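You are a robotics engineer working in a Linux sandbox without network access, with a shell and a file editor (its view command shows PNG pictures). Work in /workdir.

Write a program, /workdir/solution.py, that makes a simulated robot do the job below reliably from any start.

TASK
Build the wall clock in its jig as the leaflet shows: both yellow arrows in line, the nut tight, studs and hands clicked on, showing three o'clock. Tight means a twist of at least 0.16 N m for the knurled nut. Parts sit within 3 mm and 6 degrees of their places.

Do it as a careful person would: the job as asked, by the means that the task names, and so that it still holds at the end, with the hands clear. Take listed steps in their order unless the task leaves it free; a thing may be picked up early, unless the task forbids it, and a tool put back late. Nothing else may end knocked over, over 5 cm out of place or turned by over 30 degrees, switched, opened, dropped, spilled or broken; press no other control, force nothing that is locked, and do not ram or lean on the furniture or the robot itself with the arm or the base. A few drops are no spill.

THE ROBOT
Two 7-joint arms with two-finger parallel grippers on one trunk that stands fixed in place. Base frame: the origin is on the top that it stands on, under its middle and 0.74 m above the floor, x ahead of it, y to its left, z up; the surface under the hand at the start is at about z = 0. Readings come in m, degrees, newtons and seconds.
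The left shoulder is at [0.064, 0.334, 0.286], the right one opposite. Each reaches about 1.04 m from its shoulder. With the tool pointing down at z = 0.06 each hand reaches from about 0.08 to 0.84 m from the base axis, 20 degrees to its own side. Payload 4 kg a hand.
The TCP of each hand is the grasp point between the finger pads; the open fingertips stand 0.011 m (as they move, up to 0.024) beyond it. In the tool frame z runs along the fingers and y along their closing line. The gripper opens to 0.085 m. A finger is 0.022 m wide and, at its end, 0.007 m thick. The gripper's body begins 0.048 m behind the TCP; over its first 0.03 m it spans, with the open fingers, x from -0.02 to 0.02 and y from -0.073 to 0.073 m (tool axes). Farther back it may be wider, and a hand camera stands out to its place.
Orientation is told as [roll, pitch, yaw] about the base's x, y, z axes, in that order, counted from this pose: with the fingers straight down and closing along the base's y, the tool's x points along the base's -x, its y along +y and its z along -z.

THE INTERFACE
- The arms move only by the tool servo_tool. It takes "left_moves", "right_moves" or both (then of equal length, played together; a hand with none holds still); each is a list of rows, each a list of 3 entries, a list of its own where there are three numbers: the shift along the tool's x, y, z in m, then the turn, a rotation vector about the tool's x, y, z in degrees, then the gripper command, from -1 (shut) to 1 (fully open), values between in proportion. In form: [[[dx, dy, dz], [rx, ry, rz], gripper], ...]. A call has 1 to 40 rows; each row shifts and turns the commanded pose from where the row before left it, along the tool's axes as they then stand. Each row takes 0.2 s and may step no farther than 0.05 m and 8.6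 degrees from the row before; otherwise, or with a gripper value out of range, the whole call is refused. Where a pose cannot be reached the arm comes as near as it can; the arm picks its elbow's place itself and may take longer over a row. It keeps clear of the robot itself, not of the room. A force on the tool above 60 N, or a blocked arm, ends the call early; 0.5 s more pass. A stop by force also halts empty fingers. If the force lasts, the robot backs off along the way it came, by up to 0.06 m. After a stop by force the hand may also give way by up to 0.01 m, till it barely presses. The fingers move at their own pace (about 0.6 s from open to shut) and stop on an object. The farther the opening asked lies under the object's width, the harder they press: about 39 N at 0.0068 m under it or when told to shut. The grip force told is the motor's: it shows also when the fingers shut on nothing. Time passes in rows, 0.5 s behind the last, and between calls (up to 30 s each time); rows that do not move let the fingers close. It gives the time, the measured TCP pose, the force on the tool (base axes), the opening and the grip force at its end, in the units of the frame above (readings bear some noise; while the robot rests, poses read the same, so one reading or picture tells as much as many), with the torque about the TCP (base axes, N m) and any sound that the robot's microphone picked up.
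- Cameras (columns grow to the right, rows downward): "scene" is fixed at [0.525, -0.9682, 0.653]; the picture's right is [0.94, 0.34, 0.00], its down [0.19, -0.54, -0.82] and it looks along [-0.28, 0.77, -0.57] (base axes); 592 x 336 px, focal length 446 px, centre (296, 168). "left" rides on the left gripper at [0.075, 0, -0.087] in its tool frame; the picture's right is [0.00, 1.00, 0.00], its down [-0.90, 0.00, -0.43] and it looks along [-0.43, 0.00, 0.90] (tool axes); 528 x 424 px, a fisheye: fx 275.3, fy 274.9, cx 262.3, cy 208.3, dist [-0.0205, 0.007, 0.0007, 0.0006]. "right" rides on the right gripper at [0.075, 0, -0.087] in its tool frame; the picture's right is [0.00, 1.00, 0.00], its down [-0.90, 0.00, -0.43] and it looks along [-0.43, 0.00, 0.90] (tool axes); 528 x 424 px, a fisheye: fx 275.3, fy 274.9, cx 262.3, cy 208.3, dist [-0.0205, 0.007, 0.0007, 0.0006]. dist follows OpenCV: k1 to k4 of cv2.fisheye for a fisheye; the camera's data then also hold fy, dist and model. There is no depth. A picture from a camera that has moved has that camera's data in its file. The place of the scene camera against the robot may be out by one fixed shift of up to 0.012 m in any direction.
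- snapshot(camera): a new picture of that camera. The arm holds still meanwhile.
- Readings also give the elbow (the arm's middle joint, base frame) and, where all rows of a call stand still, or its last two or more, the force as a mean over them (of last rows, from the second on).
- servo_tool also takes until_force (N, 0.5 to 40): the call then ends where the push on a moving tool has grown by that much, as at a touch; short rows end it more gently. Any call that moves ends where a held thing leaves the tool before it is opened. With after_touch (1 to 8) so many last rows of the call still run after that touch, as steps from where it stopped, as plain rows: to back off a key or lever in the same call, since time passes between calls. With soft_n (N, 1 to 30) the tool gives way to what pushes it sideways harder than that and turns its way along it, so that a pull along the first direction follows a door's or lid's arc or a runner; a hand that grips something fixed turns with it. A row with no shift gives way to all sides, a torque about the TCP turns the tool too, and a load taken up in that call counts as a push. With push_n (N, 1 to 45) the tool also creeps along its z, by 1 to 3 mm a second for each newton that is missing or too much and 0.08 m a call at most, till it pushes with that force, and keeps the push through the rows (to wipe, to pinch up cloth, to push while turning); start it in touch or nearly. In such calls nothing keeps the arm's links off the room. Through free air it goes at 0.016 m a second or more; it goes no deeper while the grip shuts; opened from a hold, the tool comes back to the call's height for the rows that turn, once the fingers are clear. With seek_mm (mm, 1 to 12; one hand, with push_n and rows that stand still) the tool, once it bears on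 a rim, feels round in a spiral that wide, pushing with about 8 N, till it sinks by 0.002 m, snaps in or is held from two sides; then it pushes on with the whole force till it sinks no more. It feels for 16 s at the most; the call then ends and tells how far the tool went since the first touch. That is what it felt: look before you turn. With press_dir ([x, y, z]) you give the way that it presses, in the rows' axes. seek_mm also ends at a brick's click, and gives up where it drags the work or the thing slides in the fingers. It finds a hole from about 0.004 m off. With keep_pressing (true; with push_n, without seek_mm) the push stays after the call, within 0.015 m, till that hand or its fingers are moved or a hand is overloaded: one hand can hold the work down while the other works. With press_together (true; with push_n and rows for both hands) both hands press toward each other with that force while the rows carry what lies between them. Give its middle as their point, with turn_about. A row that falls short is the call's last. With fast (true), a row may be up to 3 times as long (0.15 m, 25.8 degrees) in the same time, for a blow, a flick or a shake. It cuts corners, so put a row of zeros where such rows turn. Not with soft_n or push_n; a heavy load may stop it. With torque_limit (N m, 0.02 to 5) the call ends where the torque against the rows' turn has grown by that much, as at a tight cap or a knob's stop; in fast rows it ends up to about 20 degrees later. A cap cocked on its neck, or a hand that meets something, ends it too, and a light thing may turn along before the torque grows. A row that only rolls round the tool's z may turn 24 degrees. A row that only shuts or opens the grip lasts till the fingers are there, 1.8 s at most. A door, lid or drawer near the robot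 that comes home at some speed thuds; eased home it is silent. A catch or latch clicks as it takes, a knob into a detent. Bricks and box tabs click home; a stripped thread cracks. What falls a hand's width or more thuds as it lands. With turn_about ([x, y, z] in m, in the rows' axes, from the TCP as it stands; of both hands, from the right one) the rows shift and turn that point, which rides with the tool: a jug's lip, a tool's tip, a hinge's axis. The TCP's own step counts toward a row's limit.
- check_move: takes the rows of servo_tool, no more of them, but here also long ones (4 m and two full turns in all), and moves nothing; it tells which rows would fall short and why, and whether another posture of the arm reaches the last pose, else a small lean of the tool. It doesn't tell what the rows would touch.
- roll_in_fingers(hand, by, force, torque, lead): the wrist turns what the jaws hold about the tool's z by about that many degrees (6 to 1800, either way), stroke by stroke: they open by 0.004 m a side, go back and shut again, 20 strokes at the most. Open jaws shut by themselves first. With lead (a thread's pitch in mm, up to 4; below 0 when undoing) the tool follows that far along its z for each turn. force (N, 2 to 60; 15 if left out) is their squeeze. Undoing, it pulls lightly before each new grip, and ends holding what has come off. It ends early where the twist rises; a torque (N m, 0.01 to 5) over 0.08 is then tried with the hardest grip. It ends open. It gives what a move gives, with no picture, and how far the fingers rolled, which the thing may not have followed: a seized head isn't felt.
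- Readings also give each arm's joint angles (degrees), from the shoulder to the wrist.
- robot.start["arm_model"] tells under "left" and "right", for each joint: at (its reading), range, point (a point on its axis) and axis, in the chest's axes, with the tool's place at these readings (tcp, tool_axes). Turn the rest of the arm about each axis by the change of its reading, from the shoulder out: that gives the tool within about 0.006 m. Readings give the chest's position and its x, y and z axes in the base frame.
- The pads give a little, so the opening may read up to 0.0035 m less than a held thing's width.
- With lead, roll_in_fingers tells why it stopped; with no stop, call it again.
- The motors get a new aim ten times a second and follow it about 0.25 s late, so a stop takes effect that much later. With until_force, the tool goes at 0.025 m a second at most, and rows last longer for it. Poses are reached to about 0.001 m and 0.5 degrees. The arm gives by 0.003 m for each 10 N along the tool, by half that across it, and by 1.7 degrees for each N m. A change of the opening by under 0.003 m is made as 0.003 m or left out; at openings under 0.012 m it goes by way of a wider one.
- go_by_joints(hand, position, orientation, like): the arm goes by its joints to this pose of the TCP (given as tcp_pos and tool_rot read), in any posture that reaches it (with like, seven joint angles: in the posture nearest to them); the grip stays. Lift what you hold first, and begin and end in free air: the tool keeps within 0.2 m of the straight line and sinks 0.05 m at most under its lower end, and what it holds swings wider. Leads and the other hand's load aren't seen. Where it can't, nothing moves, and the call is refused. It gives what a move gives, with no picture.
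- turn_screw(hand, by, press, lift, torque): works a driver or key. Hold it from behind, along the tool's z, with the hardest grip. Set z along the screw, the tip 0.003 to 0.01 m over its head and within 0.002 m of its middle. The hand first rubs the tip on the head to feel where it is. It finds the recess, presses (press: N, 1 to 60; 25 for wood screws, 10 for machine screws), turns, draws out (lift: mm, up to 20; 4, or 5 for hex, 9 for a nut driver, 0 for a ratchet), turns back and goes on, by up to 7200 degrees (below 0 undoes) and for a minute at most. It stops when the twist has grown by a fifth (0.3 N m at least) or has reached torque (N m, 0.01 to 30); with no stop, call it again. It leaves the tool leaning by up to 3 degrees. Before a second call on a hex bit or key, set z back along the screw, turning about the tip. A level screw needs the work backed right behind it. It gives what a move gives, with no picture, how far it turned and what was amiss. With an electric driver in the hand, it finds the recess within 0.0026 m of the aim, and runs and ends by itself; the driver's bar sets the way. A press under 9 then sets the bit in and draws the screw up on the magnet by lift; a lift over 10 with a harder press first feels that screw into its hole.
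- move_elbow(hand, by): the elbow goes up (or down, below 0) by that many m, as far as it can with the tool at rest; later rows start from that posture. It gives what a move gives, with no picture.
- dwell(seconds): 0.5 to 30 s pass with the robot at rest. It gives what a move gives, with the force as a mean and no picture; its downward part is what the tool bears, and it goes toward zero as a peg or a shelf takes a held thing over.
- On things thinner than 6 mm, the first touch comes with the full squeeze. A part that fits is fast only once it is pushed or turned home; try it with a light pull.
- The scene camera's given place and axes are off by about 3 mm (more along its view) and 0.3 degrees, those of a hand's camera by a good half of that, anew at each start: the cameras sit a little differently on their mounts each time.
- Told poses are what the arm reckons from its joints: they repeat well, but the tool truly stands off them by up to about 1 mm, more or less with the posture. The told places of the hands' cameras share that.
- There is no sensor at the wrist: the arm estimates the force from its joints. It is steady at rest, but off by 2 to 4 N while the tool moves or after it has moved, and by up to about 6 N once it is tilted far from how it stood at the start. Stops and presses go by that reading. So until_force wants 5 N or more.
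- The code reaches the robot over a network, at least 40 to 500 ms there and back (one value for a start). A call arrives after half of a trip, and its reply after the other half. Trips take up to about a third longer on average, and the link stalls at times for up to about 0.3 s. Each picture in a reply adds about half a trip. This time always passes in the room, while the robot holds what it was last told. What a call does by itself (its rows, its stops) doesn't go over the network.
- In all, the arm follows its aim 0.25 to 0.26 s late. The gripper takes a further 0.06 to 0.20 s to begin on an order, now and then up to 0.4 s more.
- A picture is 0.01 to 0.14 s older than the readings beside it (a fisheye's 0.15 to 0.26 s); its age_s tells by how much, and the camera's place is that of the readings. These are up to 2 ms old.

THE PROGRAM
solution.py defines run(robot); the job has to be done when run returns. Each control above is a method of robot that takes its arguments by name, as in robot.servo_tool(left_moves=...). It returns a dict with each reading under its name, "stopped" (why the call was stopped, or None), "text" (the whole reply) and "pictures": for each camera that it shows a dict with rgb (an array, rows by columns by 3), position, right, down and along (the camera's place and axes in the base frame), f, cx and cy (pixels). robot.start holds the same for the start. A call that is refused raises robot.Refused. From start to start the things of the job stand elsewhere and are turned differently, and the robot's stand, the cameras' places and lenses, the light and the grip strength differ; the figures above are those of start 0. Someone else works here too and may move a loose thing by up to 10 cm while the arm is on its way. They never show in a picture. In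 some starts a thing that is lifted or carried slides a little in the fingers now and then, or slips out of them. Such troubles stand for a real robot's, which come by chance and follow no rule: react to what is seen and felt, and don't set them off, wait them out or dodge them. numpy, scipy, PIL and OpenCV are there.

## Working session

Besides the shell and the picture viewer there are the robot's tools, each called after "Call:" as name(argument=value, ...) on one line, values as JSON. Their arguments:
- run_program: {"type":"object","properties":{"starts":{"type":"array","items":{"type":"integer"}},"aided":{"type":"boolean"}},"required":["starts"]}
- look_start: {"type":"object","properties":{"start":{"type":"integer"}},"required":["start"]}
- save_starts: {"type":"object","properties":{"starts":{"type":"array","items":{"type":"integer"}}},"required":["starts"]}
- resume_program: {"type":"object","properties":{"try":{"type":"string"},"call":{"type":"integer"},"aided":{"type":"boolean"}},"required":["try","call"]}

Start 0 reads:
time_s: 0.0
left_tcp_pos: [0.4577, -0.0437, 0.3662]
left_tool_rot: [0.0, 0.0, 0.0]
left_wrist_force: [0.0, 0.0, 0.0]
left_moment: [0.0, 0.0, 0.0]
left_width: 0.0852
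left_gripper_force: 0.2
left_joint angles: [42.5, 33.8, -1.4, 48.9, 0.8, 97.3, 136.5]
left_elbow: [0.2361, 0.176, 0.6359]
right_tcp_pos: [0.3839, -0.5063, 0.3489]
right_tool_rot: [0.0, 0.0, -0.1]
right_wrist_force: [0.0, 0.0, 0.0]
right_moment: [0.0, 0.0, 0.0]
right_width: 0.0852
right_gripper_force: 0.0
right_joint angles: [-5.4, 7.9, 27.4, 91.0, -3.6, 82.1, -147.0]
right_elbow: [0.12, -0.342, 0.702]
chest position: [0.0, -0.0001, 0.2859]
chest axes: [[1.0, -0.0002, 0.0], [0.0002, 1.0, 0.0], [0.0, 0.0, 1.0]]
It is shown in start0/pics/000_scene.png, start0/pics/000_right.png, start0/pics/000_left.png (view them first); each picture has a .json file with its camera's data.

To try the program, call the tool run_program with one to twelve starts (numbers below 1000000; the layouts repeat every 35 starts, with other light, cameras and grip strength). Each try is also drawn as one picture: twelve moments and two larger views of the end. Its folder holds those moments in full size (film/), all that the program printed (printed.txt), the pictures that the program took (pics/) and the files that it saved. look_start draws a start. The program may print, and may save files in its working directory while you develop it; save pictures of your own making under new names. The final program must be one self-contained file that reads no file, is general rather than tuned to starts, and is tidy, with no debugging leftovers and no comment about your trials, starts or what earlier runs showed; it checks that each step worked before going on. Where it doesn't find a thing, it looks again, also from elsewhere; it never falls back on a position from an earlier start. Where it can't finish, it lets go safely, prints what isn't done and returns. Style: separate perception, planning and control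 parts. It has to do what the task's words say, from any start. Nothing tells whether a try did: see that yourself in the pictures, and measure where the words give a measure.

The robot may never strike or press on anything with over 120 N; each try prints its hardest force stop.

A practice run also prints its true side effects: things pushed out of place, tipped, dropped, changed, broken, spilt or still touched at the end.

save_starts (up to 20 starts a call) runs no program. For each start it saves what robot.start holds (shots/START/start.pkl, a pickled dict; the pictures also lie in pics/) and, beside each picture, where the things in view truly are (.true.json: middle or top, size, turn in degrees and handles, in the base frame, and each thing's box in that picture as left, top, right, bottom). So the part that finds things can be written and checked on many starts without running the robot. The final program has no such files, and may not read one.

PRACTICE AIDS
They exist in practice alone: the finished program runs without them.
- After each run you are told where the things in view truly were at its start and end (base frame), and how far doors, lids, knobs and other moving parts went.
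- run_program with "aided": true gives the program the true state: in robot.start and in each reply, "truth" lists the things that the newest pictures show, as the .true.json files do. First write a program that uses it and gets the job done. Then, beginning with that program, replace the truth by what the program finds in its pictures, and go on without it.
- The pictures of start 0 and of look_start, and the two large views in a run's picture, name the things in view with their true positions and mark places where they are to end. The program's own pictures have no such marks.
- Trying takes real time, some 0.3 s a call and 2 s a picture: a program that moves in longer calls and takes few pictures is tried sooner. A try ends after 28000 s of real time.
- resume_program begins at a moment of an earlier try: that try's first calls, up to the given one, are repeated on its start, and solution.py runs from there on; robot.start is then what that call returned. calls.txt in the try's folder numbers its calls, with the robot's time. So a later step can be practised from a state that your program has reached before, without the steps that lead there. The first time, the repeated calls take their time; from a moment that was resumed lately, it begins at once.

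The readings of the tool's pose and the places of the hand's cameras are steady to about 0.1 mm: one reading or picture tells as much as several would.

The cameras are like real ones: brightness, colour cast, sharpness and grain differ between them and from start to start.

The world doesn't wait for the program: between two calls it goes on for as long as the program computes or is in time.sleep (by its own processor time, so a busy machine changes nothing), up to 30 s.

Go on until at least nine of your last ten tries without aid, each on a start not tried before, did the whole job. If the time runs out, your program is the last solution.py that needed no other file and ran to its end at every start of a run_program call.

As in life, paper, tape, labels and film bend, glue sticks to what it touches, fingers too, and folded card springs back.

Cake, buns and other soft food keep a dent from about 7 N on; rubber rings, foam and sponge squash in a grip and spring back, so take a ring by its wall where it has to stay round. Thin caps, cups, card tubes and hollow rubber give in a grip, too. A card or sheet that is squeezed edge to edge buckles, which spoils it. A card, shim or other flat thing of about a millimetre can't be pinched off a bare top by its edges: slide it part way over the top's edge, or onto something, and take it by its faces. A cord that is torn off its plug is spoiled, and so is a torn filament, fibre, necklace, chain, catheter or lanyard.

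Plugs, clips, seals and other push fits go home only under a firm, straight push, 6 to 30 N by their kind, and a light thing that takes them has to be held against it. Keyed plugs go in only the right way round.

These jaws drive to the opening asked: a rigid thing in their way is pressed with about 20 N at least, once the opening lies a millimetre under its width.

```bash
cd /workdir; ls -laR . | head -50; for f in start0/pics/*.json; do echo $f; cat $f; echo; done
```

```text
.:
total 16
drwxr-xr-x  4 agent agent 4096 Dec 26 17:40 .
drwxr-xr-x 22 root  root  4096 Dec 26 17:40 ..
drwxr-xr-x  2 agent agent 4096 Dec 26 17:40 pics
drwxr-xr-x  3 agent agent 4096 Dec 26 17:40 start0

./pics:
total 8
drwxr-xr-x 2 agent agent 4096 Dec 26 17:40 .
drwxr-xr-x 4 agent agent 4096 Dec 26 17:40 ..

./start0:
total 12
drwxr-xr-x 3 agent agent 4096 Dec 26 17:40 .
drwxr-xr-x 4 agent agent 4096 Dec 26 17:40 ..
drwxr-xr-x 2 agent agent 4096 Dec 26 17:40 pics

./start0/pics:
total 972
drwxr-xr-x 2 agent agent   4096 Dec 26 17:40 .
drwxr-xr-x 3 agent agent   4096 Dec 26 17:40 ..
-rw-r--r-- 1 agent agent    272 Jan  1  1970 000_left.json
-rw-r--r-- 1 agent agent 331037 Jan  1  1970 000_left.png
-rw-r--r-- 1 agent agent    271 Jan  1  1970 000_right.json
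-rw-r--r-- 1 agent agent 297909 Jan  1  1970 000_right.png
-rw-r--r-- 1 agent agent    195 Jan  1  1970 000_scene.json
-rw-r--r-- 1 agent agent 340569 Jan  1  1970 000_scene.png
start0/pics/000_left.json
{"position": [0.3828, -0.0442, 0.4522], "right": [-0.0003, 1.0, 0.0012], "down": [0.9028, -0.0002, 0.4301], "along": [0.4301, 0.0011, -0.9028], "f": 275.3, "cx": 262.3, "cy": 208.3, "fy": 274.9, "dist": [-0.0205, 0.007, 0.0007, 0.0006], "model": "fisheye", "age_s": 0.235}
start0/pics/000_right.json
{"position": [0.3086, -0.5058, 0.4362], "right": [0.0016, 1.0, 0.0009], "down": [0.9031, -0.0018, 0.4293], "along": [0.4293, 0.0003, -0.9031], "f": 275.3, "cx": 262.3, "cy": 208.3, "fy": 274.9, "dist": [-0.0205, 0.007, 0.0007, 0.0006], "model": "fisheye", "age_s": 0.236}
start0/pics/000_scene.json
{"position": [0.525, -0.9682, 0.653], "right": [0.9411, 0.338, 0.0], "down": [0.1927, -0.5365, -0.8216], "along": [-0.2777, 0.7732, -0.5701], "f": 445.5, "cx": 296.0, "cy": 168.0, "age_s": 0.046}
```

View /workdir/start0/pics/000_scene.png

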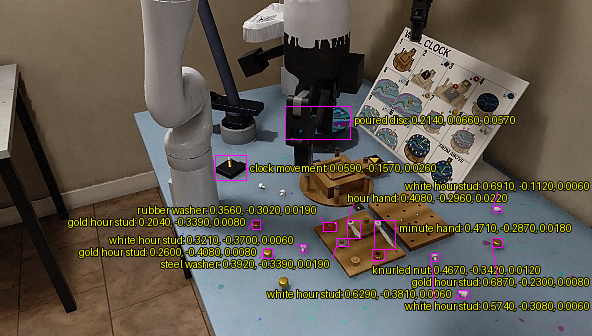

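View /workdir/start0/pics/000_right.png

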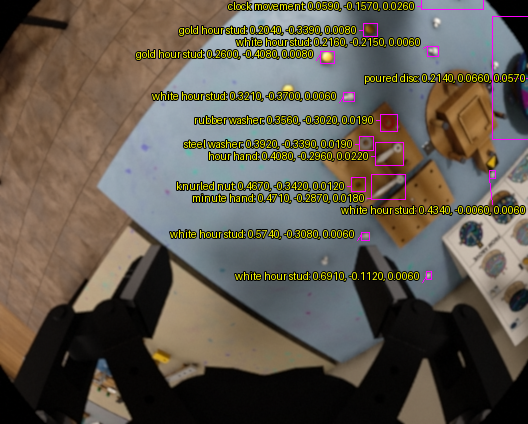

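View /workdir/start0/pics/000_left.png

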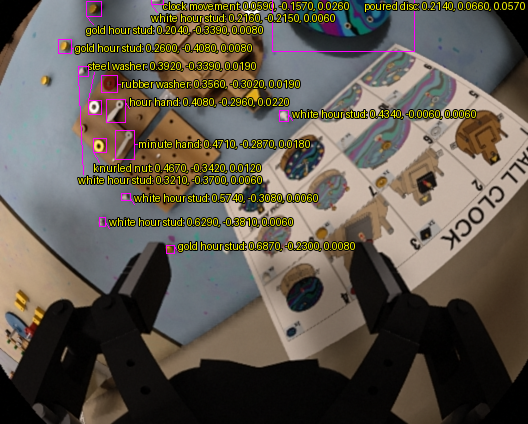

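Call:
save_starts(starts=[0,1,2,3,4,5,6,7,8,9,10,11,12,13,14,15,16,17,18,19])

```text
shots/0: start.pkl, pics/000_scene.true.json, pics/000_right.true.json, pics/000_left.true.json
shots/1: start.pkl, pics/000_scene.true.json, pics/000_right.true.json, pics/000_left.true.json
shots/2: start.pkl, pics/000_scene.true.json, pics/000_right.true.json, pics/000_left.true.json
shots/3: start.pkl, pics/000_scene.true.json, pics/000_right.true.json, pics/000_left.true.json
shots/4: start.pkl, pics/000_scene.true.json, pics/000_right.true.json, pics/000_left.true.json
shots/5: start.pkl, pics/000_scene.true.json, pics/000_right.true.json, pics/000_left.true.json
shots/6: start.pkl, pics/000_scene.true.json, pics/000_right.true.json, pics/000_left.true.json
shots/7: start.pkl, pics/000_scene.true.json, pics/000_right.true.json, pics/000_left.true.json
shots/8: start.pkl, pics/000_scene.true.json, pics/000_right.true.json, pics/000_left.true.json
shots/9: start.pkl, pics/000_scene.true.json, pics/000_right.true.json, pics/000_left.true.json
shots/10: start.pkl, pics/000_scene.true.json, pics/000_right.true.json, pics/000_left.true.json
shots/11: start.pkl, pics/000_scene.true.json, pics/000_right.true.json, pics/000_left.true.json
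shots/12: start.pkl, pics/000_scene.true.json, pics/000_right.true.json, pics/000_left.true.json
shots/13: start.pkl, pics/000_scene.true.json, pics/000_right.true.json, pics/000_left.true.json
shots/14: start.pkl, pics/000_scene.true.json, pics/000_right.true.json, pics/000_left.true.json
shots/15: start.pkl, pics/000_scene.true.json, pics/000_right.true.json, pics/000_left.true.json
shots/16: start.pkl, pics/000_scene.true.json, pics/000_right.true.json, pics/000_left.true.json
shots/17: start.pkl, pics/000_scene.true.json, pics/000_right.true.json, pics/000_left.true.json
shots/18: start.pkl, pics/000_scene.true.json, pics/000_right.true.json, pics/000_left.true.json
shots/19: start.pkl, pics/000_scene.true.json, pics/000_right.true.json, pics/000_left.true.json
```

```bash
cd /workdir; nproc; free -g; python3 -c "import cv2, numpy, scipy, sys; print(cv2.__version__, numpy.__version__, scipy.__version__, sys.version)"; pip list 2>/dev/null
```

```text
2
               total        used        free      shared  buff/cache   available
Mem:               3           0           3           0           0           3
Swap:              0           0           0
4.12.0 2.3.5 1.16.1 3.13.15 (main, Aug  5 2026, 12:25:43) [GCC 15.3.0]
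```

```bash
cd /workdir; ls -R shots/0; for f in shots/0/pics/*.true.json; do echo $f; cat $f; echo; done; python3 -c "
import pickle
d=pickle.load(open('shots/0/start.pkl','rb'))
for k,v in d.items():
    if k=='pictures':
        for c,p in v.items():
            print(c,{a:(b if a!='rgb' else b.shape) for a,b in p.items()})
    else: print(k,repr(v))
"
```

```text
shots/0:
pics
start.pkl

shots/0/pics:
000_left.json
000_left.png
000_left.true.json
000_right.json
000_right.png
000_right.true.json
000_scene.json
000_scene.png
000_scene.true.json
shots/0/pics/000_left.true.json
{"time_s": 0.0, "things": [{"name": "clock movement", "centre": [0.059, -0.157, 0.026], "size": [0.056, 0.074, 0.051], "yaw": -17.0, "tilt": 0, "foot_top_z": [0.0, 0.051], "box": [163, -98, 221, -59]}, {"name": "rubber washer", "centre": [0.356, -0.302, 0.019], "size": [0.026, 0.026, 0.002], "yaw": -45.0, "tilt": 0, "foot_top_z": [0.018, 0.02], "box": [101, 75, 117, 92]}, {"name": "poured disc", "centre": [0.214, 0.066, 0.057], "size": [0.18, 0.18, 0.014], "yaw": -20.0, "tilt": 0, "foot_top_z": [0.05, 0.064], "box": [272, -72, 414, 51]}, {"name": "steel washer", "centre": [0.392, -0.339, 0.019], "size": [0.023, 0.023, 0.002], "yaw": -45.0, "tilt": 0, "foot_top_z": [0.018, 0.02], "box": [88, 100, 101, 114]}, {"name": "knurled nut", "centre": [0.467, -0.342, 0.012], "size": [0.024, 0.024, 0.007], "yaw": 41.0, "tilt": 0, "foot_top_z": [0.008, 0.015], "box": [93, 138, 106, 152]}, {"name": "hour hand", "centre": [0.408, -0.296, 0.022], "size": [0.054, 0.014, 0.007], "yaw": -51.0, "tilt": 0, "foot_top_z": [0.018, 0.025], "box": [106, 99, 125, 122]}, {"name": "minute hand", "centre": [0.471, -0.287, 0.018], "size": [0.014, 0.073, 0.007], "yaw": -135.0, "tilt": 11, "foot_top_z": [0.008, 0.029], "box": [115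, 130, 134, 159]}, {"name": "gold hour stud", "centre": [0.26, -0.408, 0.008], "size": [0.018, 0.018, 0.016], "yaw": -149.0, "tilt": 0, "foot_top_z": [0.0, 0.016], "box": [58, 39, 71, 53]}, {"name": "white hour stud", "centre": [0.216, -0.215, 0.006], "size": [0.012, 0.012, 0.016], "yaw": -86.0, "tilt": 90, "foot_top_z": [0.0, 0.012], "box": [151, -5, 163, 4]}, {"name": "white hour stud", "centre": [0.629, -0.381, 0.006], "size": [0.012, 0.012, 0.016], "yaw": 169.0, "tilt": 90, "foot_top_z": [0.0, 0.012], "box": [99, 217, 105, 226]}, {"name": "gold hour stud", "centre": [0.204, -0.339, 0.008], "size": [0.018, 0.018, 0.016], "yaw": 172.0, "tilt": 0, "foot_top_z": [0.0, 0.016], "box": [86, 1, 101, 16]}, {"name": "white hour stud", "centre": [0.434, -0.006, 0.006], "size": [0.012, 0.012, 0.016], "yaw": 36.0, "tilt": 90, "foot_top_z": [0.0, 0.012], "box": [279, 110, 288, 121]}, {"name": "white hour stud", "centre": [0.321, -0.37, 0.006], "size": [0.012, 0.012, 0.016], "yaw": -72.0, "tilt": 90, "foot_top_z": [0.0, 0.012], "box": [78, 66, 88, 76]}, {"name": "gold hour stud", "centre": [0.687, -0.23, 0.008], "size": [0.018, 0.018, 0.016], "yaw": -142.0, "tilt": 0, "foot_top_z": [0.0, 0.016], "box": [166, 245, 174, 253]}, {"name": "white hour stud", "centre": [0.691, -0.112, 0.006], "size": [0.012, 0.012, 0.016], "yaw": 11.0, "tilt": 90, "foot_top_z": [0.0, 0.012]}, {"name": "white hour stud", "centre": [0.574, -0.308, 0.006], "size": [0.012, 0.012, 0.016], "yaw": -75.0, "tilt": 90, "foot_top_z": [0.0, 0.012], "box": [121, 193, 130, 200]}]}
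shots/0/pics/000_right.true.json
{"time_s": 0.0, "things": [{"name": "clock movement", "centre": [0.059, -0.157, 0.026], "size": [0.056, 0.074, 0.051], "yaw": -17.0, "tilt": 0, "foot_top_z": [0.0, 0.051], "box": [421, -49, 483, 9]}, {"name": "rubber washer", "centre": [0.356, -0.302, 0.019], "size": [0.026, 0.026, 0.002], "yaw": -45.0, "tilt": 0, "foot_top_z": [0.018, 0.02], "box": [380, 114, 397, 131]}, {"name": "poured disc", "centre": [0.214, 0.066, 0.057], "size": [0.18, 0.18, 0.014], "yaw": -20.0, "tilt": 0, "foot_top_z": [0.05, 0.064], "box": [492, 16, 566, 139]}, {"name": "steel washer", "centre": [0.392, -0.339, 0.019], "size": [0.023, 0.023, 0.002], "yaw": -45.0, "tilt": 0, "foot_top_z": [0.018, 0.02], "box": [359, 136, 373, 150]}, {"name": "knurled nut", "centre": [0.467, -0.342, 0.012], "size": [0.024, 0.024, 0.007], "yaw": 41.0, "tilt": 0, "foot_top_z": [0.008, 0.015], "box": [351, 177, 365, 191]}, {"name": "hour hand", "centre": [0.408, -0.296, 0.022], "size": [0.054, 0.014, 0.007], "yaw": -51.0, "tilt": 0, "foot_top_z": [0.018, 0.025], "box": [375, 142, 403, 165]}, {"name": "minute hand", "centre": [0.471, -0.287, 0.018], "size": [0.014, 0.073, 0.007], "yaw": -135.0, "tilt": 11, "foot_top_z": [0.008, 0.029], "box": [371, 174, 405, 199]}, {"name": "gold hour stud", "centre": [0.26, -0.408, 0.008], "size": [0.018, 0.018, 0.016], "yaw": -149.0, "tilt": 0, "foot_top_z": [0.0, 0.016], "box": [320, 51, 334, 63]}, {"name": "white hour stud", "centre": [0.216, -0.215, 0.006], "size": [0.012, 0.012, 0.016], "yaw": -86.0, "tilt": 90, "foot_top_z": [0.0, 0.012], "box": [427, 46, 438, 56]}, {"name": "white hour stud", "centre": [0.629, -0.381, 0.006], "size": [0.012, 0.012, 0.016], "yaw": 169.0, "tilt": 90, "foot_top_z": [0.0, 0.012]}, {"name": "gold hour stud", "centre":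 [0.204, -0.339, 0.008], "size": [0.018, 0.018, 0.016], "yaw": 172.0, "tilt": 0, "foot_top_z": [0.0, 0.016], "box": [363, 23, 377, 36]}, {"name": "white hour stud", "centre": [0.434, -0.006, 0.006], "size": [0.012, 0.012, 0.016], "yaw": 36.0, "tilt": 90, "foot_top_z": [0.0, 0.012], "box": [489, 170, 495, 178]}, {"name": "white hour stud", "centre": [0.321, -0.37, 0.006], "size": [0.012, 0.012, 0.016], "yaw": -72.0, "tilt": 90, "foot_top_z": [0.0, 0.012], "box": [343, 92, 354, 101]}, {"name": "gold hour stud", "centre": [0.687, -0.23, 0.008], "size": [0.018, 0.018, 0.016], "yaw": -142.0, "tilt": 0, "foot_top_z": [0.0, 0.016]}, {"name": "white hour stud", "centre": [0.691, -0.112, 0.006], "size": [0.012, 0.012, 0.016], "yaw": 11.0, "tilt": 90, "foot_top_z": [0.0, 0.012], "box": [426, 271, 431, 279]}, {"name": "white hour stud", "centre": [0.574, -0.308, 0.006], "size": [0.012, 0.012, 0.016], "yaw": -75.0, "tilt": 90, "foot_top_z": [0.0, 0.012], "box": [361, 232, 369, 240]}]}
shots/0/pics/000_scene.true.json
{"time_s": 0.0, "things": [{"name": "clock movement", "centre": [0.059, -0.157, 0.026], "size": [0.056, 0.074, 0.051], "yaw": -17.0, "tilt": 0, "foot_top_z": [0.0, 0.051], "box": [215, 155, 246, 180]}, {"name": "rubber washer", "centre": [0.356, -0.302, 0.019], "size": [0.026, 0.026, 0.002], "yaw": -45.0, "tilt": 0, "foot_top_z": [0.018, 0.02], "box": [323, 222, 336, 231]}, {"name": "poured disc", "centre": [0.214, 0.066, 0.057], "size": [0.18, 0.18, 0.014], "yaw": -20.0, "tilt": 0, "foot_top_z": [0.05, 0.064], "box": [285, 106, 350, 139]}, {"name": "steel washer", "centre": [0.392, -0.339, 0.019], "size": [0.023, 0.023, 0.002], "yaw": -45.0, "tilt": 0, "foot_top_z": [0.018, 0.02], "box": [336, 238, 348, 246]}, {"name": "knurled nut", "centre": [0.467, -0.342, 0.012], "size":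 [0.024, 0.024, 0.007], "yaw": 41.0, "tilt": 0, "foot_top_z": [0.008, 0.015], "box": [372, 249, 384, 260]}, {"name": "hour hand", "centre": [0.408, -0.296, 0.022], "size": [0.054, 0.014, 0.007], "yaw": -51.0, "tilt": 0, "foot_top_z": [0.018, 0.025], "box": [347, 220, 360, 238]}, {"name": "minute hand", "centre": [0.471, -0.287, 0.018], "size": [0.014, 0.073, 0.007], "yaw": -135.0, "tilt": 11, "foot_top_z": [0.008, 0.029], "box": [374, 220, 395, 249]}, {"name": "gold hour stud", "centre": [0.26, -0.408, 0.008], "size": [0.018, 0.018, 0.016], "yaw": -149.0, "tilt": 0, "foot_top_z": [0.0, 0.016], "box": [263, 248, 272, 258]}, {"name": "white hour stud", "centre": [0.216, -0.215, 0.006], "size": [0.012, 0.012, 0.016], "yaw": -86.0, "tilt": 90, "foot_top_z": [0.0, 0.012]}, {"name": "white hour stud", "centre": [0.629, -0.381, 0.006], "size": [0.012, 0.012, 0.016], "yaw": 169.0, "tilt": 90, "foot_top_z": [0.0, 0.012], "box": [458, 290, 468, 298]}, {"name": "gold hour stud", "centre": [0.204, -0.339, 0.008], "size": [0.018, 0.018, 0.016], "yaw": 172.0, "tilt": 0, "foot_top_z": [0.0, 0.016], "box": [252, 220, 260, 229]}, {"name": "white hour stud", "centre": [0.434, -0.006, 0.006], "size": [0.012, 0.012, 0.016], "yaw": 36.0, "tilt": 90, "foot_top_z": [0.0, 0.012]}, {"name": "white hour stud", "centre": [0.321, -0.37, 0.006], "size": [0.012, 0.012, 0.016], "yaw": -72.0, "tilt": 90, "foot_top_z": [0.0, 0.012], "box": [300, 244, 306, 252]}, {"name": "gold hour stud", "centre": [0.687, -0.23, 0.008], "size": [0.018, 0.018, 0.016], "yaw": -142.0, "tilt": 0, "foot_top_z": [0.0, 0.016], "box": [492, 238, 502, 247]}, {"name": "white hour stud", "centre": [0.691, -0.112, 0.006], "size": [0.012, 0.012, 0.016], "yaw": 11.0, "tilt": 90, "foot_top_z": [0.0, 0.012], "box": [493, 206, 501, 212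]}, {"name": "white hour stud", "centre": [0.574, -0.308, 0.006], "size": [0.012, 0.012, 0.016], "yaw": -75.0, "tilt": 90, "foot_top_z": [0.0, 0.012], "box": [431, 253, 438, 261]}]}
stopped None
text 'time_s: 0.0\nleft_tcp_pos: [0.4577, -0.0437, 0.3662]\nleft_tool_rot: [0.0, 0.0, 0.0]\nleft_wrist_force: [0.0, 0.0, 0.0]\nleft_moment: [0.0, 0.0, 0.0]\nleft_width: 0.0852\nleft_gripper_force: 0.2\nleft_joint angles: [42.5, 33.8, -1.4, 48.9, 0.8, 97.3, 136.5]\nleft_elbow: [0.2361, 0.176, 0.6359]\nright_tcp_pos: [0.3839, -0.5063, 0.3489]\nright_tool_rot: [0.0, 0.0, -0.1]\nright_wrist_force: [0.0, 0.0, 0.0]\nright_moment: [0.0, 0.0, 0.0]\nright_width: 0.0852\nright_gripper_force: 0.0\nright_joint angles: [-5.4, 7.9, 27.4, 91.0, -3.6, 82.1, -147.0]\nright_elbow: [0.12, -0.342, 0.702]\nchest position: [0.0, -0.0001, 0.2859]\nchest axes: [[1.0, -0.0002, 0.0], [0.0002, 1.0, 0.0], [0.0, 0.0, 1.0]]'
time_s 0.0
left_tcp_pos [0.4577, -0.0437, 0.3662]
left_tool_rot [0.0, 0.0, 0.0]
left_wrist_force [0.0, 0.0, 0.0]
left_moment [0.0, 0.0, 0.0]
left_width 0.0852
left_gripper_force 0.2
left_joint angles [42.5, 33.8, -1.4, 48.9, 0.8, 97.3, 136.5]
left_elbow [0.2361, 0.176, 0.6359]
right_tcp_pos [0.3839, -0.5063, 0.3489]
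right_tool_rot [0.0, 0.0, -0.1]
right_wrist_force [0.0, 0.0, 0.0]
right_moment [0.0, 0.0, 0.0]
right_width 0.0852
right_gripper_force 0.0
right_joint angles [-5.4, 7.9, 27.4, 91.0, -3.6, 82.1, -147.0]
right_elbow [0.12, -0.342, 0.702]
chest position [0.0, -0.0001, 0.2859]
chest axes [[1.0, -0.0002, 0.0], [0.0002, 1.0, 0.0], [0.0, 0.0, 1.0]]
scene {'position': array([ 0.525 , -0.9682,  0.653 ]), 'right': array([0.9411, 0.338 , 0.    ]), 'down': array([ 0.1927, -0.5365, -0.8216]), 'along': array([-0.2777,  0.7732, -0.5701]), 'f': 445.5, 'cx': 296.0, 'cy': 168.0, 'age_s': 0.046, 'rgb': (336, 592, 3)}
right {'position': array([ 0.3086, -0.5058,  0.4362]), 'right': array([1.6e-03, 1.0e+00, 9.0e-04]), 'down': array([ 0.9031, -0.0018,  0.4293]), 'along': array([ 4.293e-01,  3.000e-04, -9.031e-01]), 'f': 275.3, 'cx': 262.3, 'cy': 208.3, 'fy': 274.9, 'dist': array([-0.0205,  0.007 ,  0.0007,  0.0006]), 'model': 'fisheye', 'age_s': 0.236, 'rgb': (424, 528, 3)}
left {'position': array([ 0.3828, -0.0442,  0.4522]), 'right': array([-3.0e-04,  1.0e+00,  1.2e-03]), 'down': array([ 9.028e-01, -2.000e-04,  4.301e-01]), 'along': array([ 0.4301,  0.0011, -0.9028]), 'f': 275.3, 'cx': 262.3, 'cy': 208.3, 'fy': 274.9, 'dist': array([-0.0205,  0.007 ,  0.0007,  0.0006]), 'model': 'fisheye', 'age_s': 0.235, 'rgb': (424, 528, 3)}
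arm_model {'left': {'at': [42.46, 33.79, -1.38, 48.93, 0.79, 97.27, 136.5], 'range': [[-175.0, 175.0], [-126.0, 126.0], [-175.0, 175.0], [2.0, 145.0], [-175.0, 175.0], [-117.0, 117.0], [-175.0, 175.0]], 'point': [[0.06, 0.33, -0.1283], [0.0636, 0.334, 0.0], [0.1543, 0.2597, 0.1749], [0.2362, 0.1761, 0.3498], [0.3817, 0.0291, 0.3763], [0.4578, -0.0433, 0.3898], [0.4578, -0.0434, 0.2223]], 'axis': [[0.0, 0.0, -1.0], [0.675, 0.7378, 0.0], [0.4103, -0.3754, 0.8311], [0.6896, 0.7241, -0.0134], [0.7195, -0.6829, 0.1268], [0.6884, 0.7253, 0.0004], [0.0004, 0.0001, -1.0]], 'slides': [False, False, False, False, False, False, False], 'tcp': [0.4579, -0.0434, 0.0803], 'tool_axes': [[-1.0, 0.0001, -0.0004], [0.0001, 1.0, 0.0001], [0.0004, 0.0001, -1.0]]}, 'right': {'at': [-5.41, 7.86, 27.4, 90.97, -3.62, 82.07, -147.04], 'range': [[-175.0, 175.0], [-126.0, 126.0], [-175.0, 175.0], [2.0, 145.0], [-175.0, 175.0], [-117.0, 117.0], [-175.0, 175.0]], 'point': [[0.06, -0.33, -0.1283], [0.0595, -0.3354, 0.0], [0.0876, -0.3444, 0.2084], [0.1196, -0.3418, 0.4164], [0.296, -0.4491, 0.3872], [0.384, -0.5062, 0.3726], [0.384, -0.5061, 0.2051]], 'axis': [[0.0, 0.0, 1.0], [0.0943, 0.9955, 0.0], [-0.1362, 0.0129, -0.9906], [0.5375, 0.8409, -0.063], [-0.8298, 0.5407, 0.1382], [0.5459, 0.8379, -0.0005], [0.0005, 0.0003, 1.0]], 'slides': [False, False, False, False, False, False, False], 'tcp': [0.3839, -0.5062, 0.0631], 'tool_axes': [[-1.0, 0.0021, 0.0005], [0.0021, 1.0, -0.0003], [-0.0005, -0.0003, -1.0]]}}
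```

Call:
save_starts(starts=[20,21,22,23,24,25,26,27,28,29,30,31,32,33,34])

```text
shots/20: start.pkl, pics/000_scene.true.json, pics/000_right.true.json, pics/000_left.true.json
shots/21: start.pkl, pics/000_scene.true.json, pics/000_right.true.json, pics/000_left.true.json
shots/22: start.pkl, pics/000_scene.true.json, pics/000_right.true.json, pics/000_left.true.json
shots/23: start.pkl, pics/000_scene.true.json, pics/000_right.true.json, pics/000_left.true.json
shots/24: start.pkl, pics/000_scene.true.json, pics/000_right.true.json, pics/000_left.true.json
shots/25: start.pkl, pics/000_scene.true.json, pics/000_right.true.json, pics/000_left.true.json
shots/26: start.pkl, pics/000_scene.true.json, pics/000_right.true.json, pics/000_left.true.json
shots/27: start.pkl, pics/000_scene.true.json, pics/000_right.true.json, pics/000_left.true.json
shots/28: start.pkl, pics/000_scene.true.json, pics/000_right.true.json, pics/000_left.true.json
shots/29: start.pkl, pics/000_scene.true.json, pics/000_right.true.json, pics/000_left.true.json
shots/30: start.pkl, pics/000_scene.true.json, pics/000_right.true.json, pics/000_left.true.json
shots/31: start.pkl, pics/000_scene.true.json, pics/000_right.true.json, pics/000_left.true.json
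shots/32: start.pkl, pics/000_scene.true.json, pics/000_right.true.json, pics/000_left.true.json
shots/33: start.pkl, pics/000_scene.true.json, pics/000_right.true.json, pics/000_left.true.json
shots/34: start.pkl, pics/000_scene.true.json, pics/000_right.true.json, pics/000_left.true.json
```

```bash
cd /workdir; mkdir -p v tools; cat > tools/mont.py <<'E'
import sys, cv2, numpy as np
def mont(files, cols, scale=1.0, labels=None):
    ims=[cv2.imread(f) if isinstance(f,str) else f for f in files]
    ims=[cv2.resize(i,None,fx=scale,fy=scale,interpolation=cv2.INTER_CUBIC) for i in ims]
    h=max(i.shape[0] for i in ims); w=max(i.shape[1] for i in ims)
    rows=(len(ims)+cols-1)//cols
    out=np.zeros((rows*h,cols*w,3),np.uint8)
    for k,i in enumerate(ims):
        r,c=divmod(k,cols); out[r*h:r*h+i.shape[0],c*w:c*w+i.shape[1]]=i
        lab = labels[k] if labels else (files[k][-28:] if isinstance(files[k],str) else str(k))
        cv2.putText(out,lab,(c*w+4,r*h+14),cv2.FONT_HERSHEY_SIMPLEX,0.45,(0,255,0),1)
    return out
if __name__=='__main__':
    out,cols,scale=sys.argv[1],int(sys.argv[2]),float(sys.argv[3])
    cv2.imwrite(out,mont(sys.argv[4:],cols,scale))
E
python3 tools/mont.py v/a.png 1 2.6 shots/0/pics/000_scene.png; python3 tools/mont.py v/b.png 1 2.4 shots/0/pics/000_left.png;  python3 tools/mont.py v/c.png 3 1 shots/{1..12}/pics/000_scene.png
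```

```text
(no output)
```

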